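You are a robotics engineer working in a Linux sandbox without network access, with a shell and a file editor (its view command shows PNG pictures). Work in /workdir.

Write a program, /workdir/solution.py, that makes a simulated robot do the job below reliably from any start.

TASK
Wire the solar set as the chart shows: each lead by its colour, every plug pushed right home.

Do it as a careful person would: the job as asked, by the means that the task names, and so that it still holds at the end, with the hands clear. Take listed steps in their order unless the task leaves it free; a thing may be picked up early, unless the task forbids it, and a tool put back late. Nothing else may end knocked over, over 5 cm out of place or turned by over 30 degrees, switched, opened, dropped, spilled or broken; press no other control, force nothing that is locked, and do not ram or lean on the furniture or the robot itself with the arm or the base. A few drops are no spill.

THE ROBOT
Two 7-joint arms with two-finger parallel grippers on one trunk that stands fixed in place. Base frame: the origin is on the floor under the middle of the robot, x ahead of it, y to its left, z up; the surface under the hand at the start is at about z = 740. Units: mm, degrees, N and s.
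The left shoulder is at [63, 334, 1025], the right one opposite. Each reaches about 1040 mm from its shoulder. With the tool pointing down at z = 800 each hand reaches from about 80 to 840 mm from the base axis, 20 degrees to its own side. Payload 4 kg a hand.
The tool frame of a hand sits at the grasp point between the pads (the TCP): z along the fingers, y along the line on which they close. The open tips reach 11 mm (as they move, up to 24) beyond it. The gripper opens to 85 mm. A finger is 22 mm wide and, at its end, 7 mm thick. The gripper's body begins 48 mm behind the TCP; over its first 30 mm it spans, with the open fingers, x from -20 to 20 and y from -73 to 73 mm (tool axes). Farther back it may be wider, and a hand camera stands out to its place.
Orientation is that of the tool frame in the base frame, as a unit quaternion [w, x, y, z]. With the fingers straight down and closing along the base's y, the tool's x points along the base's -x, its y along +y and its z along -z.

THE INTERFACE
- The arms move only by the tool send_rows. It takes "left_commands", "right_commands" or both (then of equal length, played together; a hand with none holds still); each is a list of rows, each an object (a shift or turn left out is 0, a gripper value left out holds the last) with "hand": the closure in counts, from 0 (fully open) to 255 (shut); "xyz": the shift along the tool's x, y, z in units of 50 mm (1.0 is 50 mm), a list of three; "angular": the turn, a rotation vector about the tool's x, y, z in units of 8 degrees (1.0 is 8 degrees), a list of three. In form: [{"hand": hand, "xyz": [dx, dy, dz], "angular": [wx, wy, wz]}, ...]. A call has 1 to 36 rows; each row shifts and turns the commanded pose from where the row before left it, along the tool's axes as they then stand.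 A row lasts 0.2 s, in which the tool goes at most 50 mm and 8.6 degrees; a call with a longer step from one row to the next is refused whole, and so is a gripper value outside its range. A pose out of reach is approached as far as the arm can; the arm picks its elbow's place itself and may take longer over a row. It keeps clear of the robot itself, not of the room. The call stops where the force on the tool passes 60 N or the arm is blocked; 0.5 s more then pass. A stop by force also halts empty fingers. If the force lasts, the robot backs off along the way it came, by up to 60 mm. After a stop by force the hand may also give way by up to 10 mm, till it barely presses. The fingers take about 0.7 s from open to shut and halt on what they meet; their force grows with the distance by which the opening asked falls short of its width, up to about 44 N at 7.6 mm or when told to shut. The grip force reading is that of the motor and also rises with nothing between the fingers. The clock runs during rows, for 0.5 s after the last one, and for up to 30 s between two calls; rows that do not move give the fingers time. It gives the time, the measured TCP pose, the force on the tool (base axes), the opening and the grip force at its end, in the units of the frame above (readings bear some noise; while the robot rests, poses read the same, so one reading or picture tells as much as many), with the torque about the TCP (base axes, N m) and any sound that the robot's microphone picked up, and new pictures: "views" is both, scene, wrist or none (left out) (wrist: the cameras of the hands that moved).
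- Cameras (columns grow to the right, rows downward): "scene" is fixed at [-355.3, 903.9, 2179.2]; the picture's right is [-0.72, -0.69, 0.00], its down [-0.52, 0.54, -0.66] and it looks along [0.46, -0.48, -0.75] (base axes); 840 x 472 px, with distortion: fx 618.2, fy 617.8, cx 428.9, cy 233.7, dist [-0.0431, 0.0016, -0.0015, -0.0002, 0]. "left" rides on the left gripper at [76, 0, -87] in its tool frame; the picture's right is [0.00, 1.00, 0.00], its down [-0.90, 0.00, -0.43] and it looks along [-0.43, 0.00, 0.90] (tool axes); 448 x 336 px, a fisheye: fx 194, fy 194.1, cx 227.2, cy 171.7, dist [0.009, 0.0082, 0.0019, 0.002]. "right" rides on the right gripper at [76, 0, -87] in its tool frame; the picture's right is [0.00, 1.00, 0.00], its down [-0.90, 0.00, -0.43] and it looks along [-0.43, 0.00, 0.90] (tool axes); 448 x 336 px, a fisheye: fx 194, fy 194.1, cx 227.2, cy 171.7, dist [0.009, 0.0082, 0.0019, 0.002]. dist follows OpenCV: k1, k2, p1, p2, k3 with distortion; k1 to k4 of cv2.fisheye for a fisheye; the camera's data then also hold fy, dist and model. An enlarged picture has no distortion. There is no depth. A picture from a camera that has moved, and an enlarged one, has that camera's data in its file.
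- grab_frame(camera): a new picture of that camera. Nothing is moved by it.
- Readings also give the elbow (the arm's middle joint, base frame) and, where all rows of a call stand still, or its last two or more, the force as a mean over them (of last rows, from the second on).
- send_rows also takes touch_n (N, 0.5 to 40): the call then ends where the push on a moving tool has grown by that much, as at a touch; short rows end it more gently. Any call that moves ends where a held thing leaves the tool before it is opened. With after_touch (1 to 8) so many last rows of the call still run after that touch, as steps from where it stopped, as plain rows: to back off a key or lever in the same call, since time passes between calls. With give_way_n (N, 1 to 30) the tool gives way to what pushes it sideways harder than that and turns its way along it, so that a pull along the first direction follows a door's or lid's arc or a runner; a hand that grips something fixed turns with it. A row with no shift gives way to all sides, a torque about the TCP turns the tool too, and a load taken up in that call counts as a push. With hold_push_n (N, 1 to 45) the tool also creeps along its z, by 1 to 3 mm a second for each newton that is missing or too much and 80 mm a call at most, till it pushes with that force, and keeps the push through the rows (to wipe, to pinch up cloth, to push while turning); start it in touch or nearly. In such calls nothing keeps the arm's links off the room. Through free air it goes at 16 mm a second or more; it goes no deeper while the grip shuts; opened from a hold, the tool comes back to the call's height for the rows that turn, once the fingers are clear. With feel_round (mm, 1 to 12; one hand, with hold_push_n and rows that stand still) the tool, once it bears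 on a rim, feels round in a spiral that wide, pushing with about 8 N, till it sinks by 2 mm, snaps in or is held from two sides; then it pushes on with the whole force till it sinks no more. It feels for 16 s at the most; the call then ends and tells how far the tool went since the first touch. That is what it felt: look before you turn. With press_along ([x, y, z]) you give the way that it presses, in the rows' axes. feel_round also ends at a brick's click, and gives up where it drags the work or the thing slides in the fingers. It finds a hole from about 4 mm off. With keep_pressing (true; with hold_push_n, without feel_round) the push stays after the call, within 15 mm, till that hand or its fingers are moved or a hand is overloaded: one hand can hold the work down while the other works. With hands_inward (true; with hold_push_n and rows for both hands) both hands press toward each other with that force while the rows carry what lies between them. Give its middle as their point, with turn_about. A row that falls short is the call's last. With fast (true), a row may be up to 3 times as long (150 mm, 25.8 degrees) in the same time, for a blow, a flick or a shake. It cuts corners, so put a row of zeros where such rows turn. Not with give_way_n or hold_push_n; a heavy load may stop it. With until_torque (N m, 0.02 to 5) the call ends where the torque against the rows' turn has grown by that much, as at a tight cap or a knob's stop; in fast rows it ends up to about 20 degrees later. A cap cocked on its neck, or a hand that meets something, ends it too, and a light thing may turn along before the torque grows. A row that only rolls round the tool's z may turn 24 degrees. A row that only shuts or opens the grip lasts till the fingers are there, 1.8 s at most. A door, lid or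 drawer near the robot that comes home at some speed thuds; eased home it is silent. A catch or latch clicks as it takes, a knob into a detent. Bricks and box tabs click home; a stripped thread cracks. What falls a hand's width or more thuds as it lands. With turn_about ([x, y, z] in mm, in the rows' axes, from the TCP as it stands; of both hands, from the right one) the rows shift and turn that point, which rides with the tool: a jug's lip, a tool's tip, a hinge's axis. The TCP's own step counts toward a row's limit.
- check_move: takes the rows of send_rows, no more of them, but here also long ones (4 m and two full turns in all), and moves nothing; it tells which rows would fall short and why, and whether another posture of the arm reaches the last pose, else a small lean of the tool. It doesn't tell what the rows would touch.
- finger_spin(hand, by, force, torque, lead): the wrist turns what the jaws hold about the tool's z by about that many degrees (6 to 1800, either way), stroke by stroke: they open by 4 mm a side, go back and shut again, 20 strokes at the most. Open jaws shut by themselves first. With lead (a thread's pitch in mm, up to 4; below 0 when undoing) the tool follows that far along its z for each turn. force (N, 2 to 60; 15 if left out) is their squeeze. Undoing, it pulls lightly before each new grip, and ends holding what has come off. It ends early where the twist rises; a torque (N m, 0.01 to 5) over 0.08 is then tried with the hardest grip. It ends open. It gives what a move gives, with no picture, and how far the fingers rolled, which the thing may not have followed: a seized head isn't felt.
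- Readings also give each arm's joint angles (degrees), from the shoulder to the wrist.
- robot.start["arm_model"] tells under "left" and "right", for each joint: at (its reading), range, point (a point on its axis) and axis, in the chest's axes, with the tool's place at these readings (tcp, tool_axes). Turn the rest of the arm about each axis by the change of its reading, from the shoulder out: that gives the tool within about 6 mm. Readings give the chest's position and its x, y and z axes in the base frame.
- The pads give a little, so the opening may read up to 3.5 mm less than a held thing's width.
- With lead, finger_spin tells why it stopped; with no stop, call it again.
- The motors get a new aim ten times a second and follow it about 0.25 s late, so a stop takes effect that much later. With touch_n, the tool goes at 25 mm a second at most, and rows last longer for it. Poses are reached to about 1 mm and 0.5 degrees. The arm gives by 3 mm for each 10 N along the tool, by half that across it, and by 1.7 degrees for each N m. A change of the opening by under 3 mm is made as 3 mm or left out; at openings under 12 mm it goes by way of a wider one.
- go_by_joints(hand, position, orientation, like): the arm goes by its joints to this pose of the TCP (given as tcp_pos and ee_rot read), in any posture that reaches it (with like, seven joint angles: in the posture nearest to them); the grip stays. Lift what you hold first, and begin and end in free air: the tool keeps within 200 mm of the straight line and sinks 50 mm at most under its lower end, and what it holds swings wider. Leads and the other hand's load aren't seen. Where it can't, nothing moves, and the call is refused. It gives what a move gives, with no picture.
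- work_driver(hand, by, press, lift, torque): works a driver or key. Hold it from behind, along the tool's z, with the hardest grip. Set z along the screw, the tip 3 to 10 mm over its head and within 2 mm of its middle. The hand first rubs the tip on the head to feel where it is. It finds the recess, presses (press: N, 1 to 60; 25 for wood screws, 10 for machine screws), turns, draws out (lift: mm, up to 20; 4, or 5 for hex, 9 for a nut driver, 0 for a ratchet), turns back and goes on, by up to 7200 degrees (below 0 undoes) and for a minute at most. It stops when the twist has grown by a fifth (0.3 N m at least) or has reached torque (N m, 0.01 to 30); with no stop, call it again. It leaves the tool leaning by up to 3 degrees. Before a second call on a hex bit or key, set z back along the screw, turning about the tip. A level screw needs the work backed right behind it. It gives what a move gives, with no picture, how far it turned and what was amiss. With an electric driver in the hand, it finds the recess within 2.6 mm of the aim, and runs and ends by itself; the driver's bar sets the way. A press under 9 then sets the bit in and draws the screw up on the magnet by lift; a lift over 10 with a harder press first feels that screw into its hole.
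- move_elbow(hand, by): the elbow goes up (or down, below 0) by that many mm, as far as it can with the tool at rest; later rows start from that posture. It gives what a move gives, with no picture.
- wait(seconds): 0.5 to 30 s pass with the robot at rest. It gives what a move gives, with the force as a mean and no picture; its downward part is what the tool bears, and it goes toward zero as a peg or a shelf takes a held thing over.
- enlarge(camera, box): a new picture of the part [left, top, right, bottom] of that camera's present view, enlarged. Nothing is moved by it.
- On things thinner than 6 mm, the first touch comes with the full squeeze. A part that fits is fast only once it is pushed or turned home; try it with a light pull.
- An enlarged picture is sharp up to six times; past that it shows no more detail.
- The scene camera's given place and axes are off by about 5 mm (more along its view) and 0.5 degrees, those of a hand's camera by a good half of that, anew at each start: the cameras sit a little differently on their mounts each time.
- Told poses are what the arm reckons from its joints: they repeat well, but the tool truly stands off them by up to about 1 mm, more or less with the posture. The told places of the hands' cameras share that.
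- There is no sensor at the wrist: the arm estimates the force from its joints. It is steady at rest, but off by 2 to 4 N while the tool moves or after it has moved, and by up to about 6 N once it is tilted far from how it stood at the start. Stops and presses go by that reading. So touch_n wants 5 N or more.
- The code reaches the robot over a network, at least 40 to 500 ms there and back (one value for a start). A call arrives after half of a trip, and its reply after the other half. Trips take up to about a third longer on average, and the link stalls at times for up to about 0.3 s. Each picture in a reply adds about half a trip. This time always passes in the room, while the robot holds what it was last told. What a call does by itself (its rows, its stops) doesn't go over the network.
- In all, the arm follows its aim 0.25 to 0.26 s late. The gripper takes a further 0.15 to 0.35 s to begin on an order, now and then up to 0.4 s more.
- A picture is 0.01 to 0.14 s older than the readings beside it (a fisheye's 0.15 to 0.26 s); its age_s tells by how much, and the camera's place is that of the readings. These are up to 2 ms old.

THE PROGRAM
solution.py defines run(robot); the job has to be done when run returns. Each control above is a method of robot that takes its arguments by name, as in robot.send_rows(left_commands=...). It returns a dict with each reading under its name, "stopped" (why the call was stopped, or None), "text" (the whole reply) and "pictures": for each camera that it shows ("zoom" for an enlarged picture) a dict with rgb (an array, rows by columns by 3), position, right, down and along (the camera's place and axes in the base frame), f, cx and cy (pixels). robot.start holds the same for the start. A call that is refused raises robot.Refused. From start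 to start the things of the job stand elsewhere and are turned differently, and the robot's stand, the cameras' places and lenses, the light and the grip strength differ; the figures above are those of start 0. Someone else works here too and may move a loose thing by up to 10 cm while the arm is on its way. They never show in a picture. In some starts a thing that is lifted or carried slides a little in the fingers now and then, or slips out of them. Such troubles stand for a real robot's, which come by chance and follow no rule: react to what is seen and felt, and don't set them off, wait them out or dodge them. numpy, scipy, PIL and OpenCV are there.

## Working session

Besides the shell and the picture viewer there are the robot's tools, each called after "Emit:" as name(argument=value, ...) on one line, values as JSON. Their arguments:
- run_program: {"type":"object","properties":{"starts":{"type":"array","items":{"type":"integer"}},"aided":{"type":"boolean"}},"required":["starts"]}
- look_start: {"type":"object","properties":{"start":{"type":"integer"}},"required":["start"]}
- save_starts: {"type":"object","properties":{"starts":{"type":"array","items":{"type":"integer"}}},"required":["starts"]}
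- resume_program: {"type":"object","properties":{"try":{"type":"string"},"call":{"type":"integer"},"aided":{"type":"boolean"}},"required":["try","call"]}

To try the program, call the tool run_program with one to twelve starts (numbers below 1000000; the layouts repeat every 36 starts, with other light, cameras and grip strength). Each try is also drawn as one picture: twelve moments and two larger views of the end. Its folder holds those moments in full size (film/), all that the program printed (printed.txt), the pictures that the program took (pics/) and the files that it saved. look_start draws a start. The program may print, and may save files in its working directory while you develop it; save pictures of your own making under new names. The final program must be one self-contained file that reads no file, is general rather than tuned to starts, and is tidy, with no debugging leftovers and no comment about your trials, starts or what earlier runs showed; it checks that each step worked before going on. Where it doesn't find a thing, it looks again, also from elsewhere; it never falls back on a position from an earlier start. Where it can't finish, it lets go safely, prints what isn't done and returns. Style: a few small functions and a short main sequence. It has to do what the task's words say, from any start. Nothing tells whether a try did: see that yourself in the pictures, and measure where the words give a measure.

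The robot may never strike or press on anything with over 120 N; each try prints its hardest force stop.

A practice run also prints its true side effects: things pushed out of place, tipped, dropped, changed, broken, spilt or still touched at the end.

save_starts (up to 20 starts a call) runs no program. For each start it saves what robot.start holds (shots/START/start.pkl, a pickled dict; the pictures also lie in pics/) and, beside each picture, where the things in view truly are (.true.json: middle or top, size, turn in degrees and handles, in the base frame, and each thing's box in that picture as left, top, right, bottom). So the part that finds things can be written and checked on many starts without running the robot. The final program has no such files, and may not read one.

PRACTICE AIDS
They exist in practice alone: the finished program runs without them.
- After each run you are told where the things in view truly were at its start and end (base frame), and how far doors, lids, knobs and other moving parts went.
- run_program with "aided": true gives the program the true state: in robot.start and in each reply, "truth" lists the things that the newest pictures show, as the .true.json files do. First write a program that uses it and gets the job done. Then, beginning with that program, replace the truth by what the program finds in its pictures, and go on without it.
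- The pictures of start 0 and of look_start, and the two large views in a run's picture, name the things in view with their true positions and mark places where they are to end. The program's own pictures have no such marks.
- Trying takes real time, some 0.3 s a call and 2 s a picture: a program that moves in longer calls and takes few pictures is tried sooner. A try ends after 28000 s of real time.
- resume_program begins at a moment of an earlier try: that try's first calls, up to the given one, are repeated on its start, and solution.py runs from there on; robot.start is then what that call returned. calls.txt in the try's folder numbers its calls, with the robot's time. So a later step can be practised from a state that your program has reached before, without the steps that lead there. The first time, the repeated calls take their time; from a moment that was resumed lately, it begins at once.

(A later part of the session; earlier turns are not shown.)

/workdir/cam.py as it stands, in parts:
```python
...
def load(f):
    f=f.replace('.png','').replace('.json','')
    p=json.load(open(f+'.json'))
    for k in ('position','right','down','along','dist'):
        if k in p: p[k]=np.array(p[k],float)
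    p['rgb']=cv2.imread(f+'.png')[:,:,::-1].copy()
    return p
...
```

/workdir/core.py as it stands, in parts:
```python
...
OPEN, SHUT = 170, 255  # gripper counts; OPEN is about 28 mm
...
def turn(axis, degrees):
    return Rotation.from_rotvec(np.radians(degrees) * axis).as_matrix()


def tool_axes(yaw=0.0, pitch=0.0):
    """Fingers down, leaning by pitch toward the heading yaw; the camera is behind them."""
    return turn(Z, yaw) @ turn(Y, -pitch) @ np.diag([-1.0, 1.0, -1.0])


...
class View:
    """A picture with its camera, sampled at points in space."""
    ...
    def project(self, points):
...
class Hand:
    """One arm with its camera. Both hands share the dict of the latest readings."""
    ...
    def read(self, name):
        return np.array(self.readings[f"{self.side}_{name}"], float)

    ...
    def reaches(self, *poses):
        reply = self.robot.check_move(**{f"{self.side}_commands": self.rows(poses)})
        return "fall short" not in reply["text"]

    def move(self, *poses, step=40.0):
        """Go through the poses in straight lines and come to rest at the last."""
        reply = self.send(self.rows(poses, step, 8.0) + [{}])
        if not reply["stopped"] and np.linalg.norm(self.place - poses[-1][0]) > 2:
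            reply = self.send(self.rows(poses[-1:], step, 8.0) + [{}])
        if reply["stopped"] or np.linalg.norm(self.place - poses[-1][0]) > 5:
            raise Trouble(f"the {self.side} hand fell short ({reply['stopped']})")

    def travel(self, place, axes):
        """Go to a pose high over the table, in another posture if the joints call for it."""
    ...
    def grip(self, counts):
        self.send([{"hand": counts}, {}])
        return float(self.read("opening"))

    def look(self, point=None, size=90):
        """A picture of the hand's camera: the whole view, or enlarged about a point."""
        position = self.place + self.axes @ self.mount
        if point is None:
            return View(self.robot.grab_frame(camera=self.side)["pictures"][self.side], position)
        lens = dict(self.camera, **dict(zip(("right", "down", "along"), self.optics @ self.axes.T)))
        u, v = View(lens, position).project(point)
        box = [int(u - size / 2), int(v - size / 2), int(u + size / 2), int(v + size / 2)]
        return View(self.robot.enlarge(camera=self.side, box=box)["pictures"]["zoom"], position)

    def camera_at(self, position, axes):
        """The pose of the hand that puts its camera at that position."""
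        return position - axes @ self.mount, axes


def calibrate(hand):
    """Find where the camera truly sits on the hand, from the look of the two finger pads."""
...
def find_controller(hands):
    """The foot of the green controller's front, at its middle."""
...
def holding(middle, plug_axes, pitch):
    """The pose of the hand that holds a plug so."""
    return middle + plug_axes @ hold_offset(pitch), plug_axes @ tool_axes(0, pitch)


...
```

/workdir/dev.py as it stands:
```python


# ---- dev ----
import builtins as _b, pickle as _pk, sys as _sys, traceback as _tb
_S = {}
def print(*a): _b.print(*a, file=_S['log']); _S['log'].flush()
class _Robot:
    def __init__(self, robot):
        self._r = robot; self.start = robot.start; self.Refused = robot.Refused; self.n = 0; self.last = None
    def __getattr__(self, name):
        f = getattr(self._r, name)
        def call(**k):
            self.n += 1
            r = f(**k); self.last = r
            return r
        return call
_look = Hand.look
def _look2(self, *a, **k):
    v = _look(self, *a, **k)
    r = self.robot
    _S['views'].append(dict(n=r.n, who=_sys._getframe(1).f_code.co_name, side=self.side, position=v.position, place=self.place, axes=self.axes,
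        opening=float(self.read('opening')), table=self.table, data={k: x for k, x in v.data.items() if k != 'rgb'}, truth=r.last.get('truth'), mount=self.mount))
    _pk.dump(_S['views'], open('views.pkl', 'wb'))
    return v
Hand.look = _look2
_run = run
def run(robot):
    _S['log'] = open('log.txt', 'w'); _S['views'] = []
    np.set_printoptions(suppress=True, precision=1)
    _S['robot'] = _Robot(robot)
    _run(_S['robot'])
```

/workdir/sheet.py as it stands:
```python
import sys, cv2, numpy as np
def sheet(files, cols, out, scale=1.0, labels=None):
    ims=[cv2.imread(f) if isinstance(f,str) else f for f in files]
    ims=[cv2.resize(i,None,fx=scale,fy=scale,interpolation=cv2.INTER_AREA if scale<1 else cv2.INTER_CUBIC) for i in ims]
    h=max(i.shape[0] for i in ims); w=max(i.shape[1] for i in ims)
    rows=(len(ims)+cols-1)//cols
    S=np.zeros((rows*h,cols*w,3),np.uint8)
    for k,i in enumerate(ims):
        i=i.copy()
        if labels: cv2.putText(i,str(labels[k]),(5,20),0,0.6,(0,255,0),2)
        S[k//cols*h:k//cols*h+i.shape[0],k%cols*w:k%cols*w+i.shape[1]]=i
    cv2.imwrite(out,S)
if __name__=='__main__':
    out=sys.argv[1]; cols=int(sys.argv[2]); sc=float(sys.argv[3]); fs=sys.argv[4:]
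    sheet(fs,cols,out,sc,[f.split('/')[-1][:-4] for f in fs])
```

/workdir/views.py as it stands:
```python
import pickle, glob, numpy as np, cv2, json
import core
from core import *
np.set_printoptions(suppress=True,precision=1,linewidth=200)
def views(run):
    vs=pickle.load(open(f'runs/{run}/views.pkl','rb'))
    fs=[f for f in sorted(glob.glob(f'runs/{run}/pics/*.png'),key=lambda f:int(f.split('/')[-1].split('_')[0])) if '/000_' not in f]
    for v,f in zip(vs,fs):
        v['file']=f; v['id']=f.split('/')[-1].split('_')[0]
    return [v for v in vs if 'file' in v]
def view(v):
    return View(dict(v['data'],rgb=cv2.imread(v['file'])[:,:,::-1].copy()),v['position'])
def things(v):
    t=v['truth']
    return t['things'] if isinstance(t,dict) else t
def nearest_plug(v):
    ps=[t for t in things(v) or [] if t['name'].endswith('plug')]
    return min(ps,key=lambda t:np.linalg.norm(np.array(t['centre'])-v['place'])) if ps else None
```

```bash
cd /workdir && cat runs/013_start2/log.txt; python3 - <<'E'
import pickle,numpy as np
for s in range(0,36,4):
    d=pickle.load(open(f'shots/{s}/start.pkl','rb')); print(s,d['left_joint angles'],d['right_joint angles'],d['chest position'])
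E
```

```text
left park [ 93.4 -54.   72.1 105.8  53.5  88.2 153.4]
left 450 [ 99.2 -55.   76.6 122.   71.9  64.3 131.9]
   25 -150:n(581) -120:n(555) -90:n(505) -60:n(440) -30:Y(374) 0:Y(330) 30:Y(328) 60:Y(371) 90:Y(437) 120:Y(502) 150:Y(553)
   0 -150:n(456) -120:n(456) -90:n(456) -60:n(456) -30:Y(456) 0:Y(456) 30:Y(456) 60:Y(456) 90:Y(456) 120:Y(456) 150:Y(456)
left 150 [154.2 -38.1  95.9 118.   70.9  62.6  89. ]
   25 -150:n(561) -120:n(506) -90:n(439) -60:Y(377) -30:Y(342) 0:Y(353) 30:Y(404) 60:n(471) 90:n(534) 120:n(580) 150:n(601)
   0 -150:n(474) -120:n(474) -90:n(474) -60:Y(474) -30:Y(474) 0:Y(474) 30:Y(474) 60:Y(474) 90:Y(474) 120:Y(474) 150:Y(474)
left -100 [ 79.   38.3  40.2  83.2  -6.9  48.7 134.7]
   25 -150:n(658) -120:n(592) -90:n(527) -60:Y(486) -30:Y(485) 0:Y(525) 30:Y(589) 60:Y(655) 90:n(708) 120:n(737) 150:n(738)
   0 -150:n(612) -120:n(612) -90:n(612) -60:Y(612) -30:Y(612) 0:Y(612) 30:Y(612) 60:Y(612) 90:Y(612) 120:Y(612) 150:Y(612)
right park [-86.2  32.4 -82.7 102.8  33.9  68.2 175.2]
right 450 [-79.1  33.6 -81.1 119.1  52.4  38.8 149.9]
   25 -150:Y(556) -120:Y(506) -90:Y(441) -60:Y(375) -30:Y(331) 0:Y(331) 30:Y(374) 60:n(439) 90:n(505) 120:n(555) 150:n(583)
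   0 -150:Y(458) -120:Y(458) -90:Y(458) -60:Y(458) -30:Y(458) 0:Y(458) 30:Y(458) 60:n(458) 90:n(458) 120:n(458) 150:n(458)
right 150 [-13.5  25.5 -60.5 114.7  57.6  46.6  99.4]
   25 -150:Y(608) -120:Y(588) -90:Y(543) -60:Y(480) -30:Y(413) 0:Y(361) 30:Y(349) 60:Y(382) 90:n(444) 120:n(511) 150:n(567)
   0 -150:Y(481) -120:Y(481) -90:Y(481) -60:Y(481) -30:Y(481) 0:Y(481) 30:Y(481) 60:Y(481) 90:n(481) 120:n(481) 150:n(481)
right -100 [ 29.   44.2 -50.5  81.1  61.2  69.7  87.9]
   25 -150:n(747) -120:n(747) -90:n(718) -60:Y(665) -30:Y(599) 0:Y(535) 30:Y(494) 60:Y(495) 90:n(536) 120:n(600) 150:n(666)
   0 -150:Y(621) -120:Y(621) -90:Y(621) -60:Y(621) -30:Y(621) 0:Y(621) 30:Y(621) 60:Y(621) 90:n(621) 120:n(621) 150:n(621)
right hand would fall short: row 1, 2, 3, 4 (row 1: joint 7 at its end (1 is at the shoulder); short by 16.0 mm and 65.0 degrees; another posture of the arm reaches the last pose)
0 [34.1, 26.5, 64.0, 78.8, -23.7, 88.9, -152.2] [15.2, 21.2, -23.8, 73.1, 8.4, 87.4, 142.0] [0.0, -0.1, 1024.7]
4 [-9.5, 20.8, -30.7, 83.3, 10.7, 78.8, 158.3] [-35.2, 20.3, -73.8, 89.8, 19.5, 84.6, 140.5] [0.1, 0.0, 1024.9]
8 [-11.3, 28.1, -42.2, 84.3, 19.2, 74.8, 147.5] [-40.2, 33.9, -84.2, 80.9, 33.8, 94.3, 140.1] [-0.1, -0.0, 1024.8]
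12 [-3.3, 29.6, -38.7, 74.6, 18.1, 82.0, 146.0] [-23.5, 31.7, -63.6, 79.9, 28.2, 85.3, 141.2] [-0.1, 0.1, 1024.7]
16 [-20.1, 23.9, -47.0, 83.8, 17.5, 79.9, 152.4] [-6.2, 31.5, -43.0, 79.3, 21.6, 77.5, 142.7] [0.0, -0.2, 1024.8]
20 [-9.7, 25.4, -36.0, 85.8, 15.2, 73.7, 152.0] [-31.4, 33.3, -69.1, 88.5, 31.5, 79.9, 139.8] [-0.1, 0.1, 1024.8]
24 [14.2, 19.7, -22.3, 76.9, 7.4, 84.8, 144.0] [-51.4, 31.9, -88.1, 86.9, 31.9, 91.6, 144.6] [0.1, -0.1, 1024.8]
28 [-2.7, 22.5, -44.2, 85.1, 15.8, 78.8, 137.6] [-15.0, 15.1, -47.1, 87.6, 11.1, 82.1, 147.4] [0.0, 0.0, 1024.9]
32 [139.6, -44.4, 80.1, 83.0, 44.8, 101.8, 128.3] [23.4, 22.7, -14.8, 73.2, 5.6, 84.8, 142.5] [-0.1, 0.1, 1024.9]
```

```bash
cd /workdir && python3 - <<'E'
import pickle,numpy as np
np.set_printoptions(suppress=True,precision=3,linewidth=160)
d=pickle.load(open('shots/4/start.pkl','rb'))
for s in ('left','right'):
    m=d['arm_model'][s]
    for k in m: print(s,k,np.array(m[k]).round(2).tolist())
E
```

```text
left at [-9.46, 20.77, -30.72, 83.34, 10.66, 78.77, 158.3]
left range [[-175.0, 175.0], [-126.0, 126.0], [-175.0, 175.0], [2.0, 145.0], [-175.0, 175.0], [-117.0, 117.0], [-175.0, 175.0]]
left point [[60.0, 330.0, -128.4], [59.1, 335.3, 0.0], [131.7, 353.9, 196.7], [203.2, 360.2, 394.6], [391.0, 278.8, 355.2], [487.5, 240.2, 334.6], [487.5, 240.1, 167.1]]
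left axis [[0.0, 0.0, -1.0], [-0.16, 0.99, 0.0], [0.35, 0.06, 0.94], [0.33, 0.93, -0.18], [0.91, -0.36, -0.19], [0.37, 0.93, 0.0], [0.0, 0.0, -1.0]]Traceback (most recent call last):
  File "<stdin>", line 6, in <module>
numpy._core._exceptions._UFuncOutputCastingError: Cannot cast ufunc 'multiply' output from dtype('float64') to dtype('bool') with casting rule 'same_kind'
```

```bash
cd /workdir && cat > tmp/exp2.py <<'E'

POSTURE = [-60, 35, -85, 105, 40, 70, 150]
def park2(hand, origin):
    a=tool_axes(0,15); p=origin+[-200,hand.sign*450,280]
    r=hand.robot.go_by_joints(hand=hand.side,position=list(p),orientation=list(np.roll(Rotation.from_matrix(a).as_quat(),1)),like=POSTURE)
    hand.readings.update(r); print('park',hand.side,hand.read('joint angles'),hand.read('elbow'),r['t'],r['stopped'])
def inspect(hand,c):
    hand.travel(*hand.camera_at(c+[-70,0,282],tool_axes(0,15)))
    return hand.look(c,170)
def grabbed(hand,c): return hand.look(hand.place+hand.axes@[4,0,20],110)
def before_socket(hand): return hand.look(hand.place+hand.axes@[0,0,18],120)
def run(robot):
    readings = dict(robot.start)
    rng=np.random.default_rng(int(readings['left_tcp_pos'][0]*10))
    hands = [Hand(robot, side, readings) for side in ("left", "right")]
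    for hand in hands: calibrate(hand)
    origin = find_controller(hands)
    truth=robot.last['truth']
    face=min((555,605,655,705),key=lambda x:abs(x-origin[0])); yc=min((-50,0,50,100),key=lambda y:abs(y-origin[1]))
    origin=np.array([face,yc,740.]); print('ROW',face,yc)
    for hand in hands: park2(hand,origin)
    plugs=sorted([t for t in truth if t['name'].endswith('plug')],key=lambda t:-t['centre'][1])
    for t in plugs:
        c=np.array(t['centre']); yaw=t['yaw']+90
        hand=hands[0] if c[1]>0 else hands[1]
        if c[0]>face-50: continue
        other=hands[1] if c[1]>0 else hands[0]
        if abs(other.place[1])<400: park2(other,origin)
        try:
            inspect(hand,c)
            pitch=25+rng.choice([0,0,-10,10,-18,15])
            place,axes=holding(c,turn(Z,yaw),pitch)
            place=place+turn(Z,yaw)@[rng.uniform(-8,5),0,rng.choice([0,0,2,4])]
            v=rng.choice([360,195,72,24,-24,-72,-182,-335]) 
            v=min((360,195,72,24,-24,-72,-182,-335),key=lambda v:abs(v+yc-c[1]+rng.normal()*50))
            s=np.array([face,yc+v,780.])
            front=holding(s+[-48,0,-5],np.eye(3),25)
            plan=[(place+100*Z,axes),(place,axes),(place+80*Z,axes),(front[0]+[-50,0,50],front[1]),front]
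            if not hand.reaches(*plan): print('skip',t['name'],c,yaw); continue
            hand.move(*plan[:2]); hand.grip(SHUT); grabbed(hand,c)
            hand.move(*plan[2:]); before_socket(hand)
            print(t['name'],c,yaw,pitch,s,hand.read('joint angles'))
            hand.move(plan[3],plan[2],(place+Z,axes)); hand.grip(OPEN); hand.move((place+200*Z,axes))
        except Trouble as e: print(e)
E
cat core.py tmp/exp2.py dev.py > solution.py
```

```text
(no output)
```

Emit:
run_program(starts=[3,4,5,7,8,9], aided=true)

```text
start 3: the program crashed; ended at 21 s after 15 calls; force stops 0; side effects: none; picture: runs/014_start3/film.png
truly, at the start (base frame, mm): yellow lead middle [493.0, -71.0, 743.0]; yellow plug middle [574.0, 5.0, 748.0], turned -89.0 degrees; yellow plug middle [577.0, -145.0, 748.0], turned -89.0 degrees; red lead middle [387.0, -343.0, 742.0]; red plug middle [447.0, -248.0, 748.0], turned -75.0 degrees; red plug middle [487.0, -393.0, 748.0], turned -75.0 degrees; white lead middle [536.0, 248.0, 744.0]; white plug middle [599.0, 280.0, 751.0], turned -90.0 degrees; white plug middle [615.0, 135.0, 748.0], turned -86.0 degrees; blue lead middle [478.0, 164.0, 743.0]; blue plug middle [588.0, 186.0, 748.0], turned -120.0 degrees; blue plug middle [512.0, 57.0, 748.0], turned -120.0 degrees
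truly, at the end (base frame, mm): yellow lead middle [493.0, -71.0, 743.0]; yellow plug middle [574.0, 5.0, 748.0], turned -89.0 degrees; yellow plug middle [577.0, -145.0, 748.0], turned -89.0 degrees; red lead middle [387.0, -343.0, 742.0]; red plug middle [447.0, -248.0, 748.0], turned -75.0 degrees; red plug middle [487.0, -393.0, 748.0], turned -75.0 degrees; white lead middle [536.0, 248.0, 744.0]; white plug middle [599.0, 280.0, 751.0], turned -90.0 degrees; white plug middle [615.0, 135.0, 748.0], turned -86.0 degrees; blue lead middle [478.0, 164.0, 743.0]; blue plug middle [588.0, 186.0, 748.0], turned -120.0 degrees; blue plug middle [512.0, 57.0, 748.0], turned -120.0 degrees
Traceback (most recent call last):
  File "solution.py", line 655, in run
    _run(_S['robot'])
    ~~~~^^^^^^^^^^^^^
  File "solution.py", line 610, in run
    inspect(hand,c)
    ~~~~~~~^^^^^^^^
  File "solution.py", line 589, in inspect
    return hand.look(c,170)
           ~~~~~~~~~^^^^^^^
  File "solution.py", line 643, in _look2
    v = _look(self, *a, **k)
  File "solution.py", line 249, in look
    return View(self.robot.enlarge(camera=self.side, box=box)["pictures"]["zoom"], position)
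                ~~~~~~~~~~~~~~~~~~^^^^^^^^^^^^^^^^^^^^^^^^^^^
  File "solution.py", line 638, in call
    r = f(**k); self.last = r
Refused: -3 is not a number from 0 to 336

start 4: the program crashed; ended at 17 s after 15 calls; force stops 0; side effects: none; picture: runs/014_start4/film.png
truly, at the start (base frame, mm): yellow lead middle [468.0, -41.0, 743.0]; yellow plug middle [576.0, -8.0, 748.0], turned -111.0 degrees; yellow plug middle [514.0, -144.0, 748.0], turned -114.0 degrees; red lead middle [482.0, -337.0, 743.0]; red plug middle [518.0, -230.0, 748.0], turned -61.0 degrees; red plug middle [591.0, -361.0, 748.0], turned -61.0 degrees; white lead middle [462.0, 304.0, 743.0]; white plug middle [499.0, 410.0, 748.0], turned -62.0 degrees; white plug middle [570.0, 277.0, 748.0], turned -62.0 degrees; blue lead middle [480.0, 85.0, 743.0]; blue plug middle [531.0, 183.0, 748.0], turned -69.0 degrees; blue plug middle [588.0, 44.0, 748.0], turned -66.0 degrees
truly, at the end (base frame, mm): yellow lead middle [468.0, -41.0, 743.0]; yellow plug middle [576.0, -8.0, 748.0], turned -111.0 degrees; yellow plug middle [514.0, -144.0, 748.0], turned -114.0 degrees; red lead middle [482.0, -337.0, 743.0]; red plug middle [518.0, -230.0, 748.0], turned -61.0 degrees; red plug middle [591.0, -361.0, 748.0], turned -61.0 degrees; white lead middle [462.0, 304.0, 743.0]; white plug middle [499.0, 410.0, 748.0], turned -62.0 degrees; white plug middle [570.0, 277.0, 748.0], turned -62.0 degrees; blue lead middle [480.0, 85.0, 743.0]; blue plug middle [531.0, 183.0, 748.0], turned -69.0 degrees; blue plug middle [588.0, 44.0, 748.0], turned -66.0 degrees
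Traceback (most recent call last):
  File "solution.py", line 655, in run
    _run(_S['robot'])
    ~~~~^^^^^^^^^^^^^
  File "solution.py", line 610, in run
    inspect(hand,c)
    ~~~~~~~^^^^^^^^
  File "solution.py", line 589, in inspect
    return hand.look(c,170)
           ~~~~~~~~~^^^^^^^
  File "solution.py", line 643, in _look2
    v = _look(self, *a, **k)
  File "solution.py", line 249, in look
    return View(self.robot.enlarge(camera=self.side, box=box)["pictures"]["zoom"], position)
                ~~~~~~~~~~~~~~~~~~^^^^^^^^^^^^^^^^^^^^^^^^^^^
  File "solution.py", line 638, in call
    r = f(**k); self.last = r
Refused: -3 is not a number from 0 to 336

start 5: the program crashed; ended at 19 s after 15 calls; force stops 0; side effects: none; picture: runs/014_start5/film.png
truly, at the start (base frame, mm): yellow lead middle [504.0, -111.0, 743.0]; yellow plug middle [605.0, -64.0, 748.0], turned -107.0 degrees; yellow plug middle [561.0, -207.0, 748.0], turned -107.0 degrees; red lead middle [406.0, -351.0, 743.0]; red plug middle [491.0, -278.0, 748.0], turned -92.0 degrees; red plug middle [487.0, -428.0, 748.0], turned -92.0 degrees; white lead middle [480.0, 315.0, 743.0]; white plug middle [531.0, 415.0, 748.0], turned -69.0 degrees; white plug middle [585.0, 275.0, 748.0], turned -69.0 degrees; blue lead middle [501.0, 80.0, 743.0]; blue plug middle [585.0, 154.0, 748.0], turned -90.0 degrees; blue plug middle [585.0, 4.0, 748.0], turned -90.0 degrees
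truly, at the end (base frame, mm): yellow lead middle [504.0, -111.0, 743.0]; yellow plug middle [605.0, -64.0, 748.0], turned -107.0 degrees; yellow plug middle [561.0, -207.0, 748.0], turned -107.0 degrees; red lead middle [406.0, -351.0, 743.0]; red plug middle [491.0, -278.0, 748.0], turned -92.0 degrees; red plug middle [487.0, -428.0, 748.0], turned -92.0 degrees; white lead middle [480.0, 315.0, 743.0]; white plug middle [531.0, 415.0, 748.0], turned -69.0 degrees; white plug middle [585.0, 275.0, 748.0], turned -69.0 degrees; blue lead middle [501.0, 80.0, 743.0]; blue plug middle [585.0, 154.0, 748.0], turned -90.0 degrees; blue plug middle [585.0, 4.0, 748.0], turned -90.0 degrees
Traceback (most recent call last):
  File "solution.py", line 655, in run
    _run(_S['robot'])
    ~~~~^^^^^^^^^^^^^
  File "solution.py", line 610, in run
    inspect(hand,c)
    ~~~~~~~^^^^^^^^
  File "solution.py", line 589, in inspect
    return hand.look(c,170)
           ~~~~~~~~~^^^^^^^
  File "solution.py", line 643, in _look2
    v = _look(self, *a, **k)
  File "solution.py", line 249, in look
    return View(self.robot.enlarge(camera=self.side, box=box)["pictures"]["zoom"], position)
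                ~~~~~~~~~~~~~~~~~~^^^^^^^^^^^^^^^^^^^^^^^^^^^
  File "solution.py", line 638, in call
    r = f(**k); self.last = r
Refused: -3 is not a number from 0 to 336

start 7: the program crashed; ended at 22 s after 15 calls; force stops 0; side effects: none; picture: runs/014_start7/film.png
truly, at the start (base frame, mm): yellow lead middle [456.0, -189.0, 743.0]; yellow plug middle [521.0, -98.0, 748.0], turned -77.0 degrees; yellow plug middle [554.0, -244.0, 748.0], turned -77.0 degrees; red lead middle [471.0, -369.0, 743.0]; red plug middle [555.0, -294.0, 748.0], turned -90.0 degrees; red plug middle [554.0, -444.0, 748.0], turned -90.0 degrees; white lead middle [356.0, 175.0, 738.0]; white plug middle [421.0, 266.0, 748.0], turned -78.0 degrees; white plug middle [453.0, 119.0, 748.0], turned -78.0 degrees; blue lead middle [502.0, 155.0, 743.0]; blue plug middle [606.0, 198.0, 748.0], turned -109.0 degrees; blue plug middle [556.0, 57.0, 748.0], turned -109.0 degrees
truly, at the end (base frame, mm): yellow lead middle [456.0, -189.0, 743.0]; yellow plug middle [521.0, -98.0, 748.0], turned -77.0 degrees; yellow plug middle [554.0, -244.0, 748.0], turned -77.0 degrees; red lead middle [471.0, -369.0, 743.0]; red plug middle [555.0, -294.0, 748.0], turned -90.0 degrees; red plug middle [554.0, -444.0, 748.0], turned -90.0 degrees; white lead middle [356.0, 175.0, 738.0]; white plug middle [421.0, 266.0, 748.0], turned -78.0 degrees; white plug middle [453.0, 119.0, 748.0], turned -78.0 degrees; blue lead middle [502.0, 155.0, 743.0]; blue plug middle [606.0, 198.0, 748.0], turned -109.0 degrees; blue plug middle [556.0, 57.0, 748.0], turned -109.0 degrees
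Traceback (most recent call last):
  File "solution.py", line 655, in run
    _run(_S['robot'])
    ~~~~^^^^^^^^^^^^^
  File "solution.py", line 610, in run
    inspect(hand,c)
    ~~~~~~~^^^^^^^^
  File "solution.py", line 589, in inspect
    return hand.look(c,170)
           ~~~~~~~~~^^^^^^^
  File "solution.py", line 643, in _look2
    v = _look(self, *a, **k)
  File "solution.py", line 249, in look
    return View(self.robot.enlarge(camera=self.side, box=box)["pictures"]["zoom"], position)
                ~~~~~~~~~~~~~~~~~~^^^^^^^^^^^^^^^^^^^^^^^^^^^
  File "solution.py", line 638, in call
    r = f(**k); self.last = r
Refused: -3 is not a number from 0 to 336

start 8: the program crashed; ended at 21 s after 15 calls; force stops 0; side effects: none; picture: runs/014_start8/film.png
truly, at the start (base frame, mm): yellow lead middle [498.0, -185.0, 743.0]; yellow plug middle [544.0, -83.0, 748.0], turned -66.0 degrees; yellow plug middle [604.0, -221.0, 748.0], turned -66.0 degrees; red lead middle [540.0, -362.0, 743.0]; red plug middle [644.0, -319.0, 748.0], turned -110.0 degrees; red plug middle [594.0, -461.0, 748.0], turned -110.0 degrees; white lead middle [543.0, 278.0, 743.0]; white plug middle [571.0, 386.0, 748.0], turned -57.0 degrees; white plug middle [654.0, 261.0, 748.0], turned -57.0 degrees; blue lead middle [507.0, 1.0, 743.0]; blue plug middle [538.0, 33.0, 748.0], turned -54.0 degrees; blue plug middle [627.0, -88.0, 748.0], turned -54.0 degrees
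truly, at the end (base frame, mm): yellow lead middle [498.0, -185.0, 743.0]; yellow plug middle [544.0, -83.0, 748.0], turned -66.0 degrees; yellow plug middle [604.0, -221.0, 748.0], turned -66.0 degrees; red lead middle [540.0, -362.0, 743.0]; red plug middle [644.0, -319.0, 748.0], turned -110.0 degrees; red plug middle [594.0, -461.0, 748.0], turned -110.0 degrees; white lead middle [543.0, 278.0, 743.0]; white plug middle [571.0, 386.0, 748.0], turned -57.0 degrees; white plug middle [654.0, 261.0, 748.0], turned -57.0 degrees; blue lead middle [507.0, 1.0, 743.0]; blue plug middle [538.0, 33.0, 748.0], turned -54.0 degrees; blue plug middle [627.0, -88.0, 748.0], turned -54.0 degrees
Traceback (most recent call last):
  File "solution.py", line 655, in run
    _run(_S['robot'])
    ~~~~^^^^^^^^^^^^^
  File "solution.py", line 610, in run
    inspect(hand,c)
    ~~~~~~~^^^^^^^^
  File "solution.py", line 589, in inspect
    return hand.look(c,170)
           ~~~~~~~~~^^^^^^^
  File "solution.py", line 643, in _look2
    v = _look(self, *a, **k)
  File "solution.py", line 249, in look
    return View(self.robot.enlarge(camera=self.side, box=box)["pictures"]["zoom"], position)
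                ~~~~~~~~~~~~~~~~~~^^^^^^^^^^^^^^^^^^^^^^^^^^^
  File "solution.py", line 638, in call
    r = f(**k); self.last = r
Refused: -4 is not a number from 0 to 336

start 9: the program crashed; ended at 18 s after 15 calls; force stops 0; side effects: none; picture: runs/014_start9/film.png
truly, at the start (base frame, mm): yellow lead middle [492.0, -78.0, 743.0]; yellow plug middle [586.0, -17.0, 748.0], turned -99.0 degrees; yellow plug middle [562.0, -165.0, 748.0], turned -99.0 degrees; red lead middle [569.0, -261.0, 743.0]; red plug middle [630.0, -152.0, 748.0], turned -80.0 degrees; red plug middle [657.0, -299.0, 748.0], turned -79.0 degrees; white lead middle [596.0, 478.0, 743.0]; white plug middle [703.0, 511.0, 748.0], turned -115.0 degrees; white plug middle [640.0, 375.0, 748.0], turned -115.0 degrees; blue lead middle [551.0, 179.0, 743.0]; blue plug middle [593.0, 283.0, 748.0], turned -64.0 degrees; blue plug middle [660.0, 148.0, 748.0], turned -64.0 degrees
truly, at the end (base frame, mm): yellow lead middle [492.0, -78.0, 743.0]; yellow plug middle [586.0, -17.0, 748.0], turned -99.0 degrees; yellow plug middle [562.0, -165.0, 748.0], turned -99.0 degrees; red lead middle [569.0, -261.0, 743.0]; red plug middle [630.0, -152.0, 748.0], turned -80.0 degrees; red plug middle [657.0, -299.0, 748.0], turned -79.0 degrees; white lead middle [596.0, 478.0, 743.0]; white plug middle [703.0, 511.0, 748.0], turned -115.0 degrees; white plug middle [640.0, 375.0, 748.0], turned -115.0 degrees; blue lead middle [551.0, 179.0, 743.0]; blue plug middle [593.0, 283.0, 748.0], turned -64.0 degrees; blue plug middle [660.0, 148.0, 748.0], turned -64.0 degrees; wiring chart middle [987.0, 96.0, 873.0], turned -88.0 degrees
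Traceback (most recent call last):
  File "solution.py", line 655, in run
    _run(_S['robot'])
    ~~~~^^^^^^^^^^^^^
  File "solution.py", line 610, in run
    inspect(hand,c)
    ~~~~~~~^^^^^^^^
  File "solution.py", line 589, in inspect
    return hand.look(c,170)
           ~~~~~~~~~^^^^^^^
  File "solution.py", line 643, in _look2
    v = _look(self, *a, **k)
  File "solution.py", line 249, in look
    return View(self.robot.enlarge(camera=self.side, box=box)["pictures"]["zoom"], position)
                ~~~~~~~~~~~~~~~~~~^^^^^^^^^^^^^^^^^^^^^^^^^^^
  File "solution.py", line 638, in call
    r = f(**k); self.last = r
Refused: -2 is not a number from 0 to 336
```

```bash
cd /workdir; cut -c1-150 runs/014_start3/log.txt; grep -h -E "CAL|skip|ROW|fell" runs/014*/log.txt
```

```text
CAL left 14.2 [ 71.6   1.8 -86. ] 0.68
CAL right 14.4 [ 78.4  -3.  -88.9] 0.53
ROW 655 0
park left [ -75.1   50.8 -107.6  105.2   57.2   81.6  141.9] [ 130.1  645.  1295.1] 13.6 None
park right [ -74.7   51.1 -107.6  104.9   57.    82.2  142. ] [ 131.9 -645.9 1294. ] 18.0 None
CAL left 14.2 [ 71.6   1.8 -86. ] 0.68
CAL right 14.4 [ 78.4  -3.  -88.9] 0.53
ROW 655 0
CAL left 14.4 [ 83.4  -3.4 -87.6] 0.62
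CAL right 14.0 [ 73.4  -1.4 -84.9] 0.6
ROW 655 0
CAL left 14.0 [ 75.4   0.  -85.7] 0.56
CAL right 14.4 [ 76.4  -2.1 -82.3] 0.6
ROW 655 0
CAL left 13.95 [ 74.2   1.8 -86.3] 0.56
CAL right 14.4 [ 74.2  -1.7 -84.2] 0.64
ROW 655 -50
CAL left 14.4 [ 74.5  -1.5 -83.2] 0.71
CAL right 14.4 [ 78.2   0.6 -86. ] 0.6
ROW 705 -50
CAL left 14.05 [ 76.3  -3.3 -85.1] 0.65
CAL right 14.25 [ 76.1   0.7 -85.6] 0.66
ROW 705 50
```

```bash
cd /workdir && python3 - <<'E'
s=open('core.py').read()
s=s.replace('''        u, v = View(lens, position).project(point)
        box = [int(u - size / 2), int(v - size / 2), int(u + size / 2), int(v + size / 2)]
''','''        corner = View(lens, position).project(point) - size / 2
        left, top = np.clip(corner, 0, np.subtract(self.camera["rgb"].shape[1::-1], size)).astype(int).tolist()
        box = [left, top, left + size, top + size]
''')
open('core.py','w').write(s)
s=open('dev.py').read()
s=s.replace('''    _run(_S['robot'])''','''    try: _run(_S['robot'])
    except Exception: print('CRASH', _tb.format_exc()); _b.print('CRASH')''')
open('dev.py','w').write(s)
E
cat core.py tmp/exp2.py dev.py > solution.py
```

```text
(no output)
```

Emit:
run_program(starts=[4], aided=true)

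```text
start 4: the program ran to its end; ended at 130 s after 104 calls; force stops 0; side effects: sun red lead b is still touched; picture: runs/015_start4/film.png
truly, at the start (base frame, mm): yellow lead middle [468.0, -41.0, 743.0]; yellow plug middle [576.0, -8.0, 748.0], turned -111.0 degrees; yellow plug middle [514.0, -144.0, 748.0], turned -114.0 degrees; red lead middle [482.0, -337.0, 743.0]; red plug middle [518.0, -230.0, 748.0], turned -61.0 degrees; red plug middle [591.0, -361.0, 748.0], turned -61.0 degrees; white lead middle [462.0, 304.0, 743.0]; white plug middle [499.0, 410.0, 748.0], turned -62.0 degrees; white plug middle [570.0, 277.0, 748.0], turned -62.0 degrees; blue lead middle [480.0, 85.0, 743.0]; blue plug middle [531.0, 183.0, 748.0], turned -69.0 degrees; blue plug middle [588.0, 44.0, 748.0], turned -66.0 degrees
truly, at the end (base frame, mm): yellow lead middle [468.0, -41.0, 744.0]; yellow plug middle [573.0, 4.0, 748.0], turned -106.0 degrees; yellow plug middle [514.0, -142.0, 748.0], turned -114.0 degrees; red lead middle [488.0, -342.0, 743.0]; red plug middle [518.0, -230.0, 748.0], turned -61.0 degrees; red plug middle [602.0, -371.0, 748.0], turned -61.0 degrees; white lead middle [466.0, 309.0, 743.0]; white plug middle [497.0, 427.0, 748.0], turned -56.0 degrees; white plug middle [571.0, 278.0, 748.0], turned -62.0 degrees; blue lead middle [479.0, 96.0, 743.0]; blue plug middle [530.0, 183.0, 748.0], turned -69.0 degrees; blue plug middle [581.0, 53.0, 748.0], turned -76.0 degrees; clay pot middle [990.0, -550.0, 782.0], turned -90.0 degrees
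```

```bash
cd /workdir; cut -c1-150 runs/015_start4/log.txt; cd runs/015_start4/pics; python3 ../../../sheet.py ../../../tmp/a.png 6 0.62 $(ls *zoom.png | tail -24)
```

```text
CAL left 14.4 [ 83.7  -3.5 -86.7] 0.61
CAL right 14.0 [ 73.4  -1.4 -85.9] 0.66
ROW 655 0
park left [ -75.3   51.  -107.6  105.1   56.9   81.5  142.1] [ 129.   645.9 1294. ] 12.3 None
park right [ -74.9   51.2 -107.9  105.    57.2   82.2  141.9] [ 130.9 -645.9 1293.1] 15.5 None
white plug [499. 410. 748.] 28.0 25 [655. 360. 780.] [-36.9  51.2 -50.5 113.   92.6  33.3 104.6]
white plug [570. 277. 748.] 28.0 40 [655. 360. 780.] [-19.1  40.8 -21.  113.4  78.   11.  110.7]
blue plug [531. 183. 748.] 21.0 15 [655. 195. 780.] [ 12.9  40.3  -8.2 109.9  66.1  14.4  99.1]
blue plug [588.  44. 748.] 24.0 40 [655.  24. 780.] [ 34.8  46.5  -3.9  93.3  44.2  26.2 105.2]
park left [ -74.9   50.9 -107.4  104.9   56.9   81.8  141.8] [ 131.1  645.  1295.1] 79.9 None
yellow plug [576.  -8. 748.] -21.0 40 [655.  72. 780.] [ 22.9  61.2 -44.5  77.4  74.6  56.5  88.8]
yellow plug [ 514. -144.  748.] -24.0 35 [655. -72. 780.] [ 18.3  46.6 -22.2  98.7  66.8  31.3  91.5]
red plug [ 518. -230.  748.] 29.0 7 [ 655. -335.  780.] [ -5.9  38.6  -7.1 114.4  64.2   4.4 118.1]
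the right hand fell short (None)
```

View /workdir/tmp/a.png

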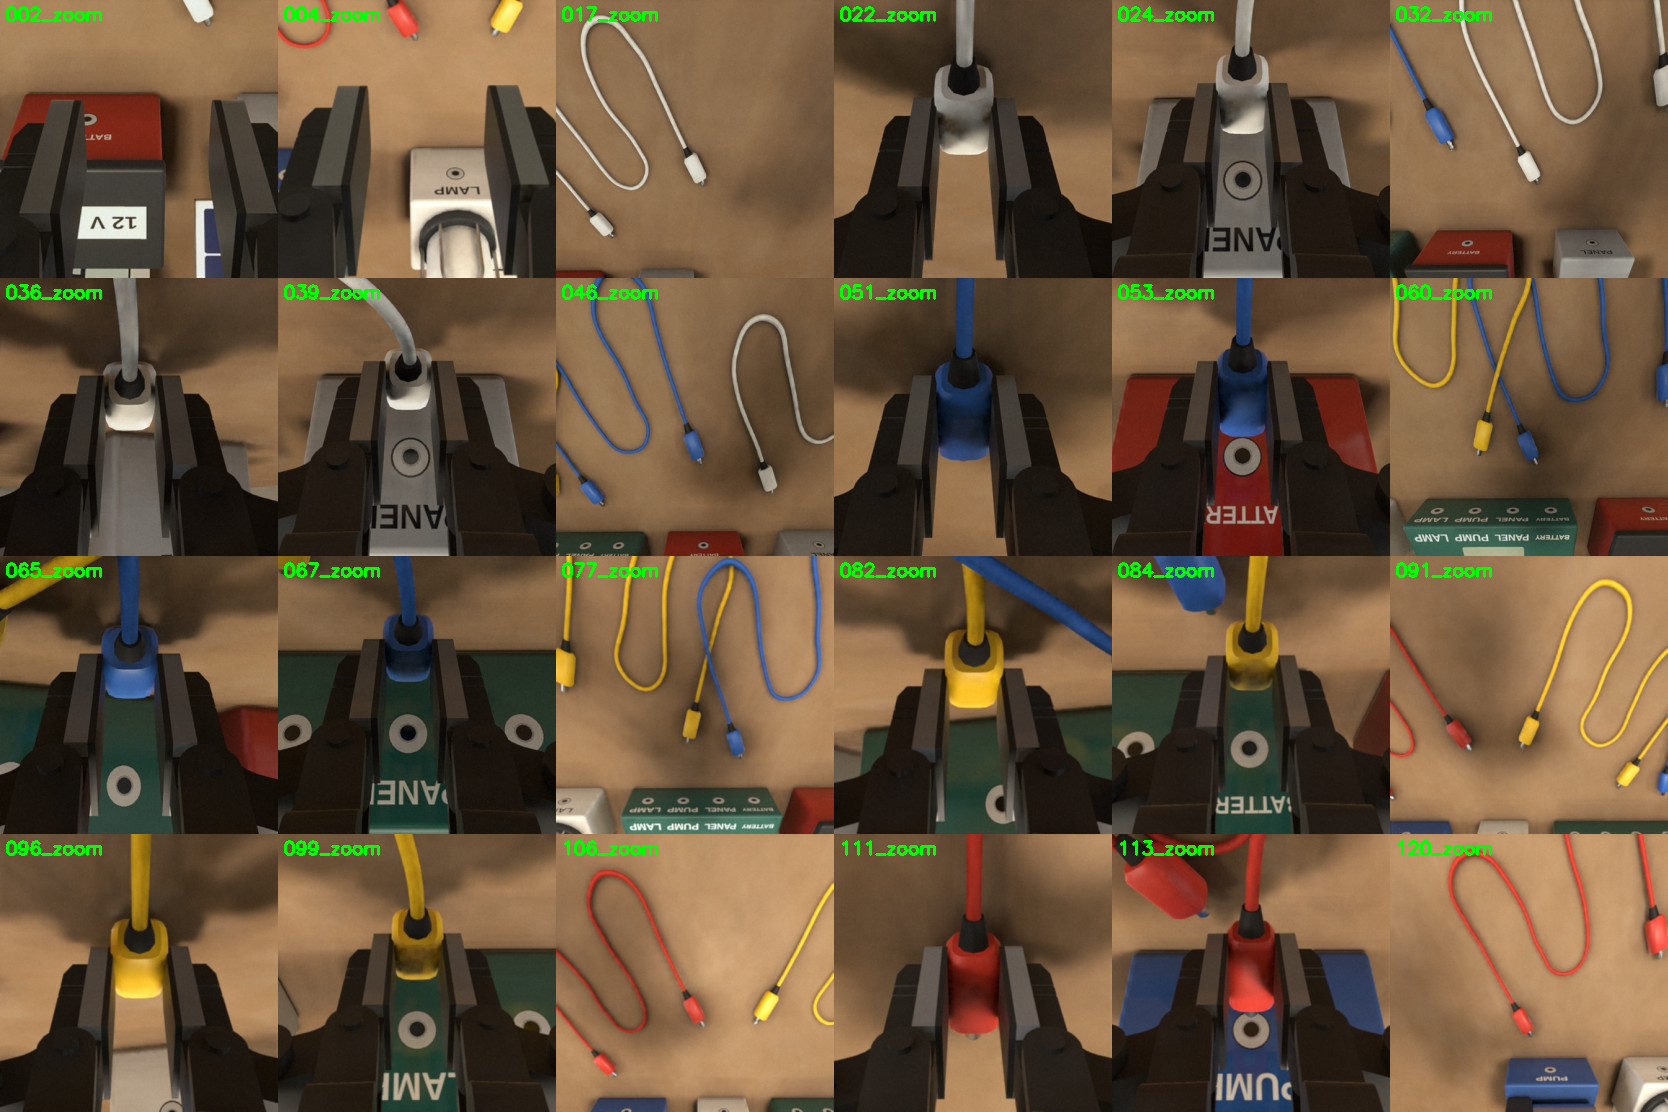

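```bash
cd /workdir && python3 - <<'E'
s=open('tmp/exp2.py').read()
s=s.replace('''            inspect(hand,c)
''','''            inspect(hand,c)
            t=min([u for u in robot.last['truth'] if u['name']==t['name']],key=lambda u:np.linalg.norm(u['centre']-c)); c=np.array(t['centre']); yaw=t['yaw']+90
''')
open('tmp/exp2.py','w').write(s)
E
cat core.py tmp/exp2.py dev.py > solution.py
```

```text
(no output)
```

Emit:
run_program(starts=[5,8,13,14], aided=true)

```text
start 5: the program ran to its end; ended at 137 s after 109 calls; force stops 0; side effects: none; picture: runs/016_start5/film.png
truly, at the start (base frame, mm): yellow lead middle [504.0, -111.0, 743.0]; yellow plug middle [605.0, -64.0, 748.0], turned -107.0 degrees; yellow plug middle [561.0, -207.0, 748.0], turned -107.0 degrees; red lead middle [406.0, -351.0, 743.0]; red plug middle [491.0, -278.0, 748.0], turned -92.0 degrees; red plug middle [487.0, -428.0, 748.0], turned -92.0 degrees; white lead middle [480.0, 315.0, 743.0]; white plug middle [531.0, 415.0, 748.0], turned -69.0 degrees; white plug middle [585.0, 275.0, 748.0], turned -69.0 degrees; blue lead middle [501.0, 80.0, 743.0]; blue plug middle [585.0, 154.0, 748.0], turned -90.0 degrees; blue plug middle [585.0, 4.0, 748.0], turned -90.0 degrees
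truly, at the end (base frame, mm): yellow lead middle [502.0, -113.0, 743.0]; yellow plug middle [606.0, -63.0, 748.0], turned -107.0 degrees; yellow plug middle [562.0, -207.0, 748.0], turned -105.0 degrees; red lead middle [409.0, -351.0, 743.0]; red plug middle [490.0, -254.0, 748.0], turned -80.0 degrees; red plug middle [487.0, -429.0, 748.0], turned -89.0 degrees; white lead middle [483.0, 319.0, 743.0]; white plug middle [534.0, 425.0, 748.0], turned -70.0 degrees; white plug middle [585.0, 275.0, 748.0], turned -69.0 degrees; blue lead middle [502.0, 74.0, 743.0]; blue plug middle [586.0, 153.0, 748.0], turned -90.0 degrees; blue plug middle [585.0, 3.0, 748.0], turned -85.0 degrees

start 8: the program ran to its end; ended at 169 s after 110 calls; force stops 0; side effects: none; picture: runs/016_start8/film.png
truly, at the start (base frame, mm): yellow lead middle [498.0, -185.0, 743.0]; yellow plug middle [544.0, -83.0, 748.0], turned -66.0 degrees; yellow plug middle [604.0, -221.0, 748.0], turned -66.0 degrees; red lead middle [540.0, -362.0, 743.0]; red plug middle [644.0, -319.0, 748.0], turned -110.0 degrees; red plug middle [594.0, -461.0, 748.0], turned -110.0 degrees; white lead middle [543.0, 278.0, 743.0]; white plug middle [571.0, 386.0, 748.0], turned -57.0 degrees; white plug middle [654.0, 261.0, 748.0], turned -57.0 degrees; blue lead middle [507.0, 1.0, 743.0]; blue plug middle [538.0, 33.0, 748.0], turned -54.0 degrees; blue plug middle [627.0, -88.0, 748.0], turned -54.0 degrees
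truly, at the end (base frame, mm): yellow lead middle [499.0, -185.0, 743.0]; yellow plug middle [543.0, -81.0, 748.0], turned -66.0 degrees; yellow plug middle [604.0, -220.0, 748.0], turned -65.0 degrees; red lead middle [540.0, -365.0, 743.0]; red plug middle [645.0, -320.0, 748.0], turned -111.0 degrees; red plug middle [594.0, -462.0, 748.0], turned -103.0 degrees; white lead middle [544.0, 281.0, 743.0]; white plug middle [573.0, 390.0, 748.0], turned -61.0 degrees; white plug middle [655.0, 260.0, 748.0], turned -55.0 degrees; blue lead middle [507.0, 3.0, 746.0]; blue plug middle [536.0, 40.0, 748.0], turned -51.0 degrees; blue plug middle [629.0, -88.0, 750.0], turned -57.0 degrees

start 13: the program ran to its end; ended at 128 s after 105 calls; force stops 0; side effects: none; picture: runs/016_start13/film.png
truly, at the start (base frame, mm): yellow lead middle [479.0, -158.0, 743.0]; yellow plug middle [573.0, -97.0, 748.0], turned -99.0 degrees; yellow plug middle [549.0, -245.0, 748.0], turned -99.0 degrees; red lead middle [501.0, -464.0, 743.0]; red plug middle [529.0, -356.0, 748.0], turned -57.0 degrees; red plug middle [611.0, -481.0, 748.0], turned -57.0 degrees; white lead middle [461.0, 260.0, 743.0]; white plug middle [546.0, 332.0, 748.0], turned -92.0 degrees; white plug middle [542.0, 182.0, 748.0], turned -91.0 degrees; blue lead middle [546.0, -2.0, 743.0]; blue plug middle [619.0, 84.0, 748.0], turned -82.0 degrees; blue plug middle [639.0, -65.0, 748.0], turned -82.0 degrees
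truly, at the end (base frame, mm): yellow lead middle [480.0, -157.0, 743.0]; yellow plug middle [572.0, -95.0, 748.0], turned -99.0 degrees; yellow plug middle [549.0, -245.0, 748.0], turned -99.0 degrees; red lead middle [503.0, -465.0, 743.0]; red plug middle [529.0, -357.0, 748.0], turned -57.0 degrees; red plug middle [612.0, -481.0, 748.0], turned -55.0 degrees; white lead middle [463.0, 260.0, 743.0]; white plug middle [532.0, 381.0, 748.0], turned -64.0 degrees; white plug middle [544.0, 182.0, 748.0], turned -92.0 degrees; blue lead middle [546.0, 0.0, 743.0]; blue plug middle [618.0, 84.0, 748.0], turned -82.0 degrees; blue plug middle [638.0, -65.0, 748.0], turned -82.0 degrees

start 14: the program ran to its end; ended at 177 s after 110 calls; force stops 0; side effects: none; picture: runs/016_start14/film.png
truly, at the start (base frame, mm): yellow lead middle [512.0, -73.0, 743.0]; yellow plug middle [573.0, 20.0, 748.0], turned -75.0 degrees; yellow plug middle [611.0, -125.0, 748.0], turned -75.0 degrees; red lead middle [551.0, -326.0, 743.0]; red plug middle [647.0, -268.0, 748.0], turned -101.0 degrees; red plug middle [618.0, -415.0, 748.0], turned -101.0 degrees; white lead middle [543.0, 410.0, 743.0]; white plug middle [621.0, 490.0, 748.0], turned -87.0 degrees; white plug middle [630.0, 340.0, 748.0], turned -87.0 degrees; blue lead middle [553.0, 107.0, 743.0]; blue plug middle [618.0, 199.0, 748.0], turned -77.0 degrees; blue plug middle [651.0, 52.0, 748.0], turned -77.0 degrees
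truly, at the end (base frame, mm): yellow lead middle [513.0, -59.0, 743.0]; yellow plug middle [574.0, 20.0, 748.0], turned -77.0 degrees; yellow plug middle [612.0, -122.0, 748.0], turned -90.0 degrees; red lead middle [555.0, -299.0, 743.0]; red plug middle [649.0, -264.0, 748.0], turned -126.0 degrees; red plug middle [619.0, -414.0, 748.0], turned -102.0 degrees; white lead middle [541.0, 418.0, 743.0]; white plug middle [621.0, 492.0, 748.0], turned -92.0 degrees; white plug middle [631.0, 342.0, 748.0], turned -85.0 degrees; blue lead middle [549.0, 108.0, 743.0]; blue plug middle [617.0, 200.0, 748.0], turned -78.0 degrees; blue plug middle [648.0, 51.0, 748.0], turned -77.0 degrees
```

```bash
cd /workdir; grep -h -E "CAL|skip|ROW|fell" runs/016*/log.txt
```

```text
CAL left 14.25 [ 73.   -2.4 -85.1] 0.67
CAL right 14.25 [ 77.4   3.1 -86.9] 0.72
ROW 705 -50
skip red plug [ 612. -481.  748.] 35.0
CAL left 14.4 [ 73.8  -1.1 -84.6] 0.6
CAL right 14.4 [ 74.2   1.2 -84.4] 0.57
ROW 705 50
CAL left 14.0 [ 75.4   0.  -85.7] 0.56
CAL right 14.4 [ 76.4  -2.2 -81.8] 0.61
ROW 655 0
CAL left 14.4 [ 74.5  -1.5 -83.2] 0.7
CAL right 14.4 [ 78.2   0.6 -86. ] 0.6
ROW 705 -50
```

```bash
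cd /workdir && cat > tmp/t3.py <<'E'
import sys; sys.path.insert(0,'/workdir')
from views import *
from sheet import sheet
runs=['015_start4','016_start5','016_start8','016_start13','016_start14']
ims=[];ims2=[]
for run in runs[:3]:
    for v in views(run):
        if v['who']=='before_socket' and len(ims)<8 and (len(ims)<4 or run!=runs[0]):
            im=cv2.imread(v['file']); 
            ims.append(cv2.resize(np.clip((im[70:350,130:290]/255.)**0.7*255,0,255).astype(np.uint8),None,fx=2.6,fy=2.6,interpolation=cv2.INTER_CUBIC))
sheet(ims,4,'tmp/a.png')
E
python3 tmp/t3.py
```

```text
(no output)
```

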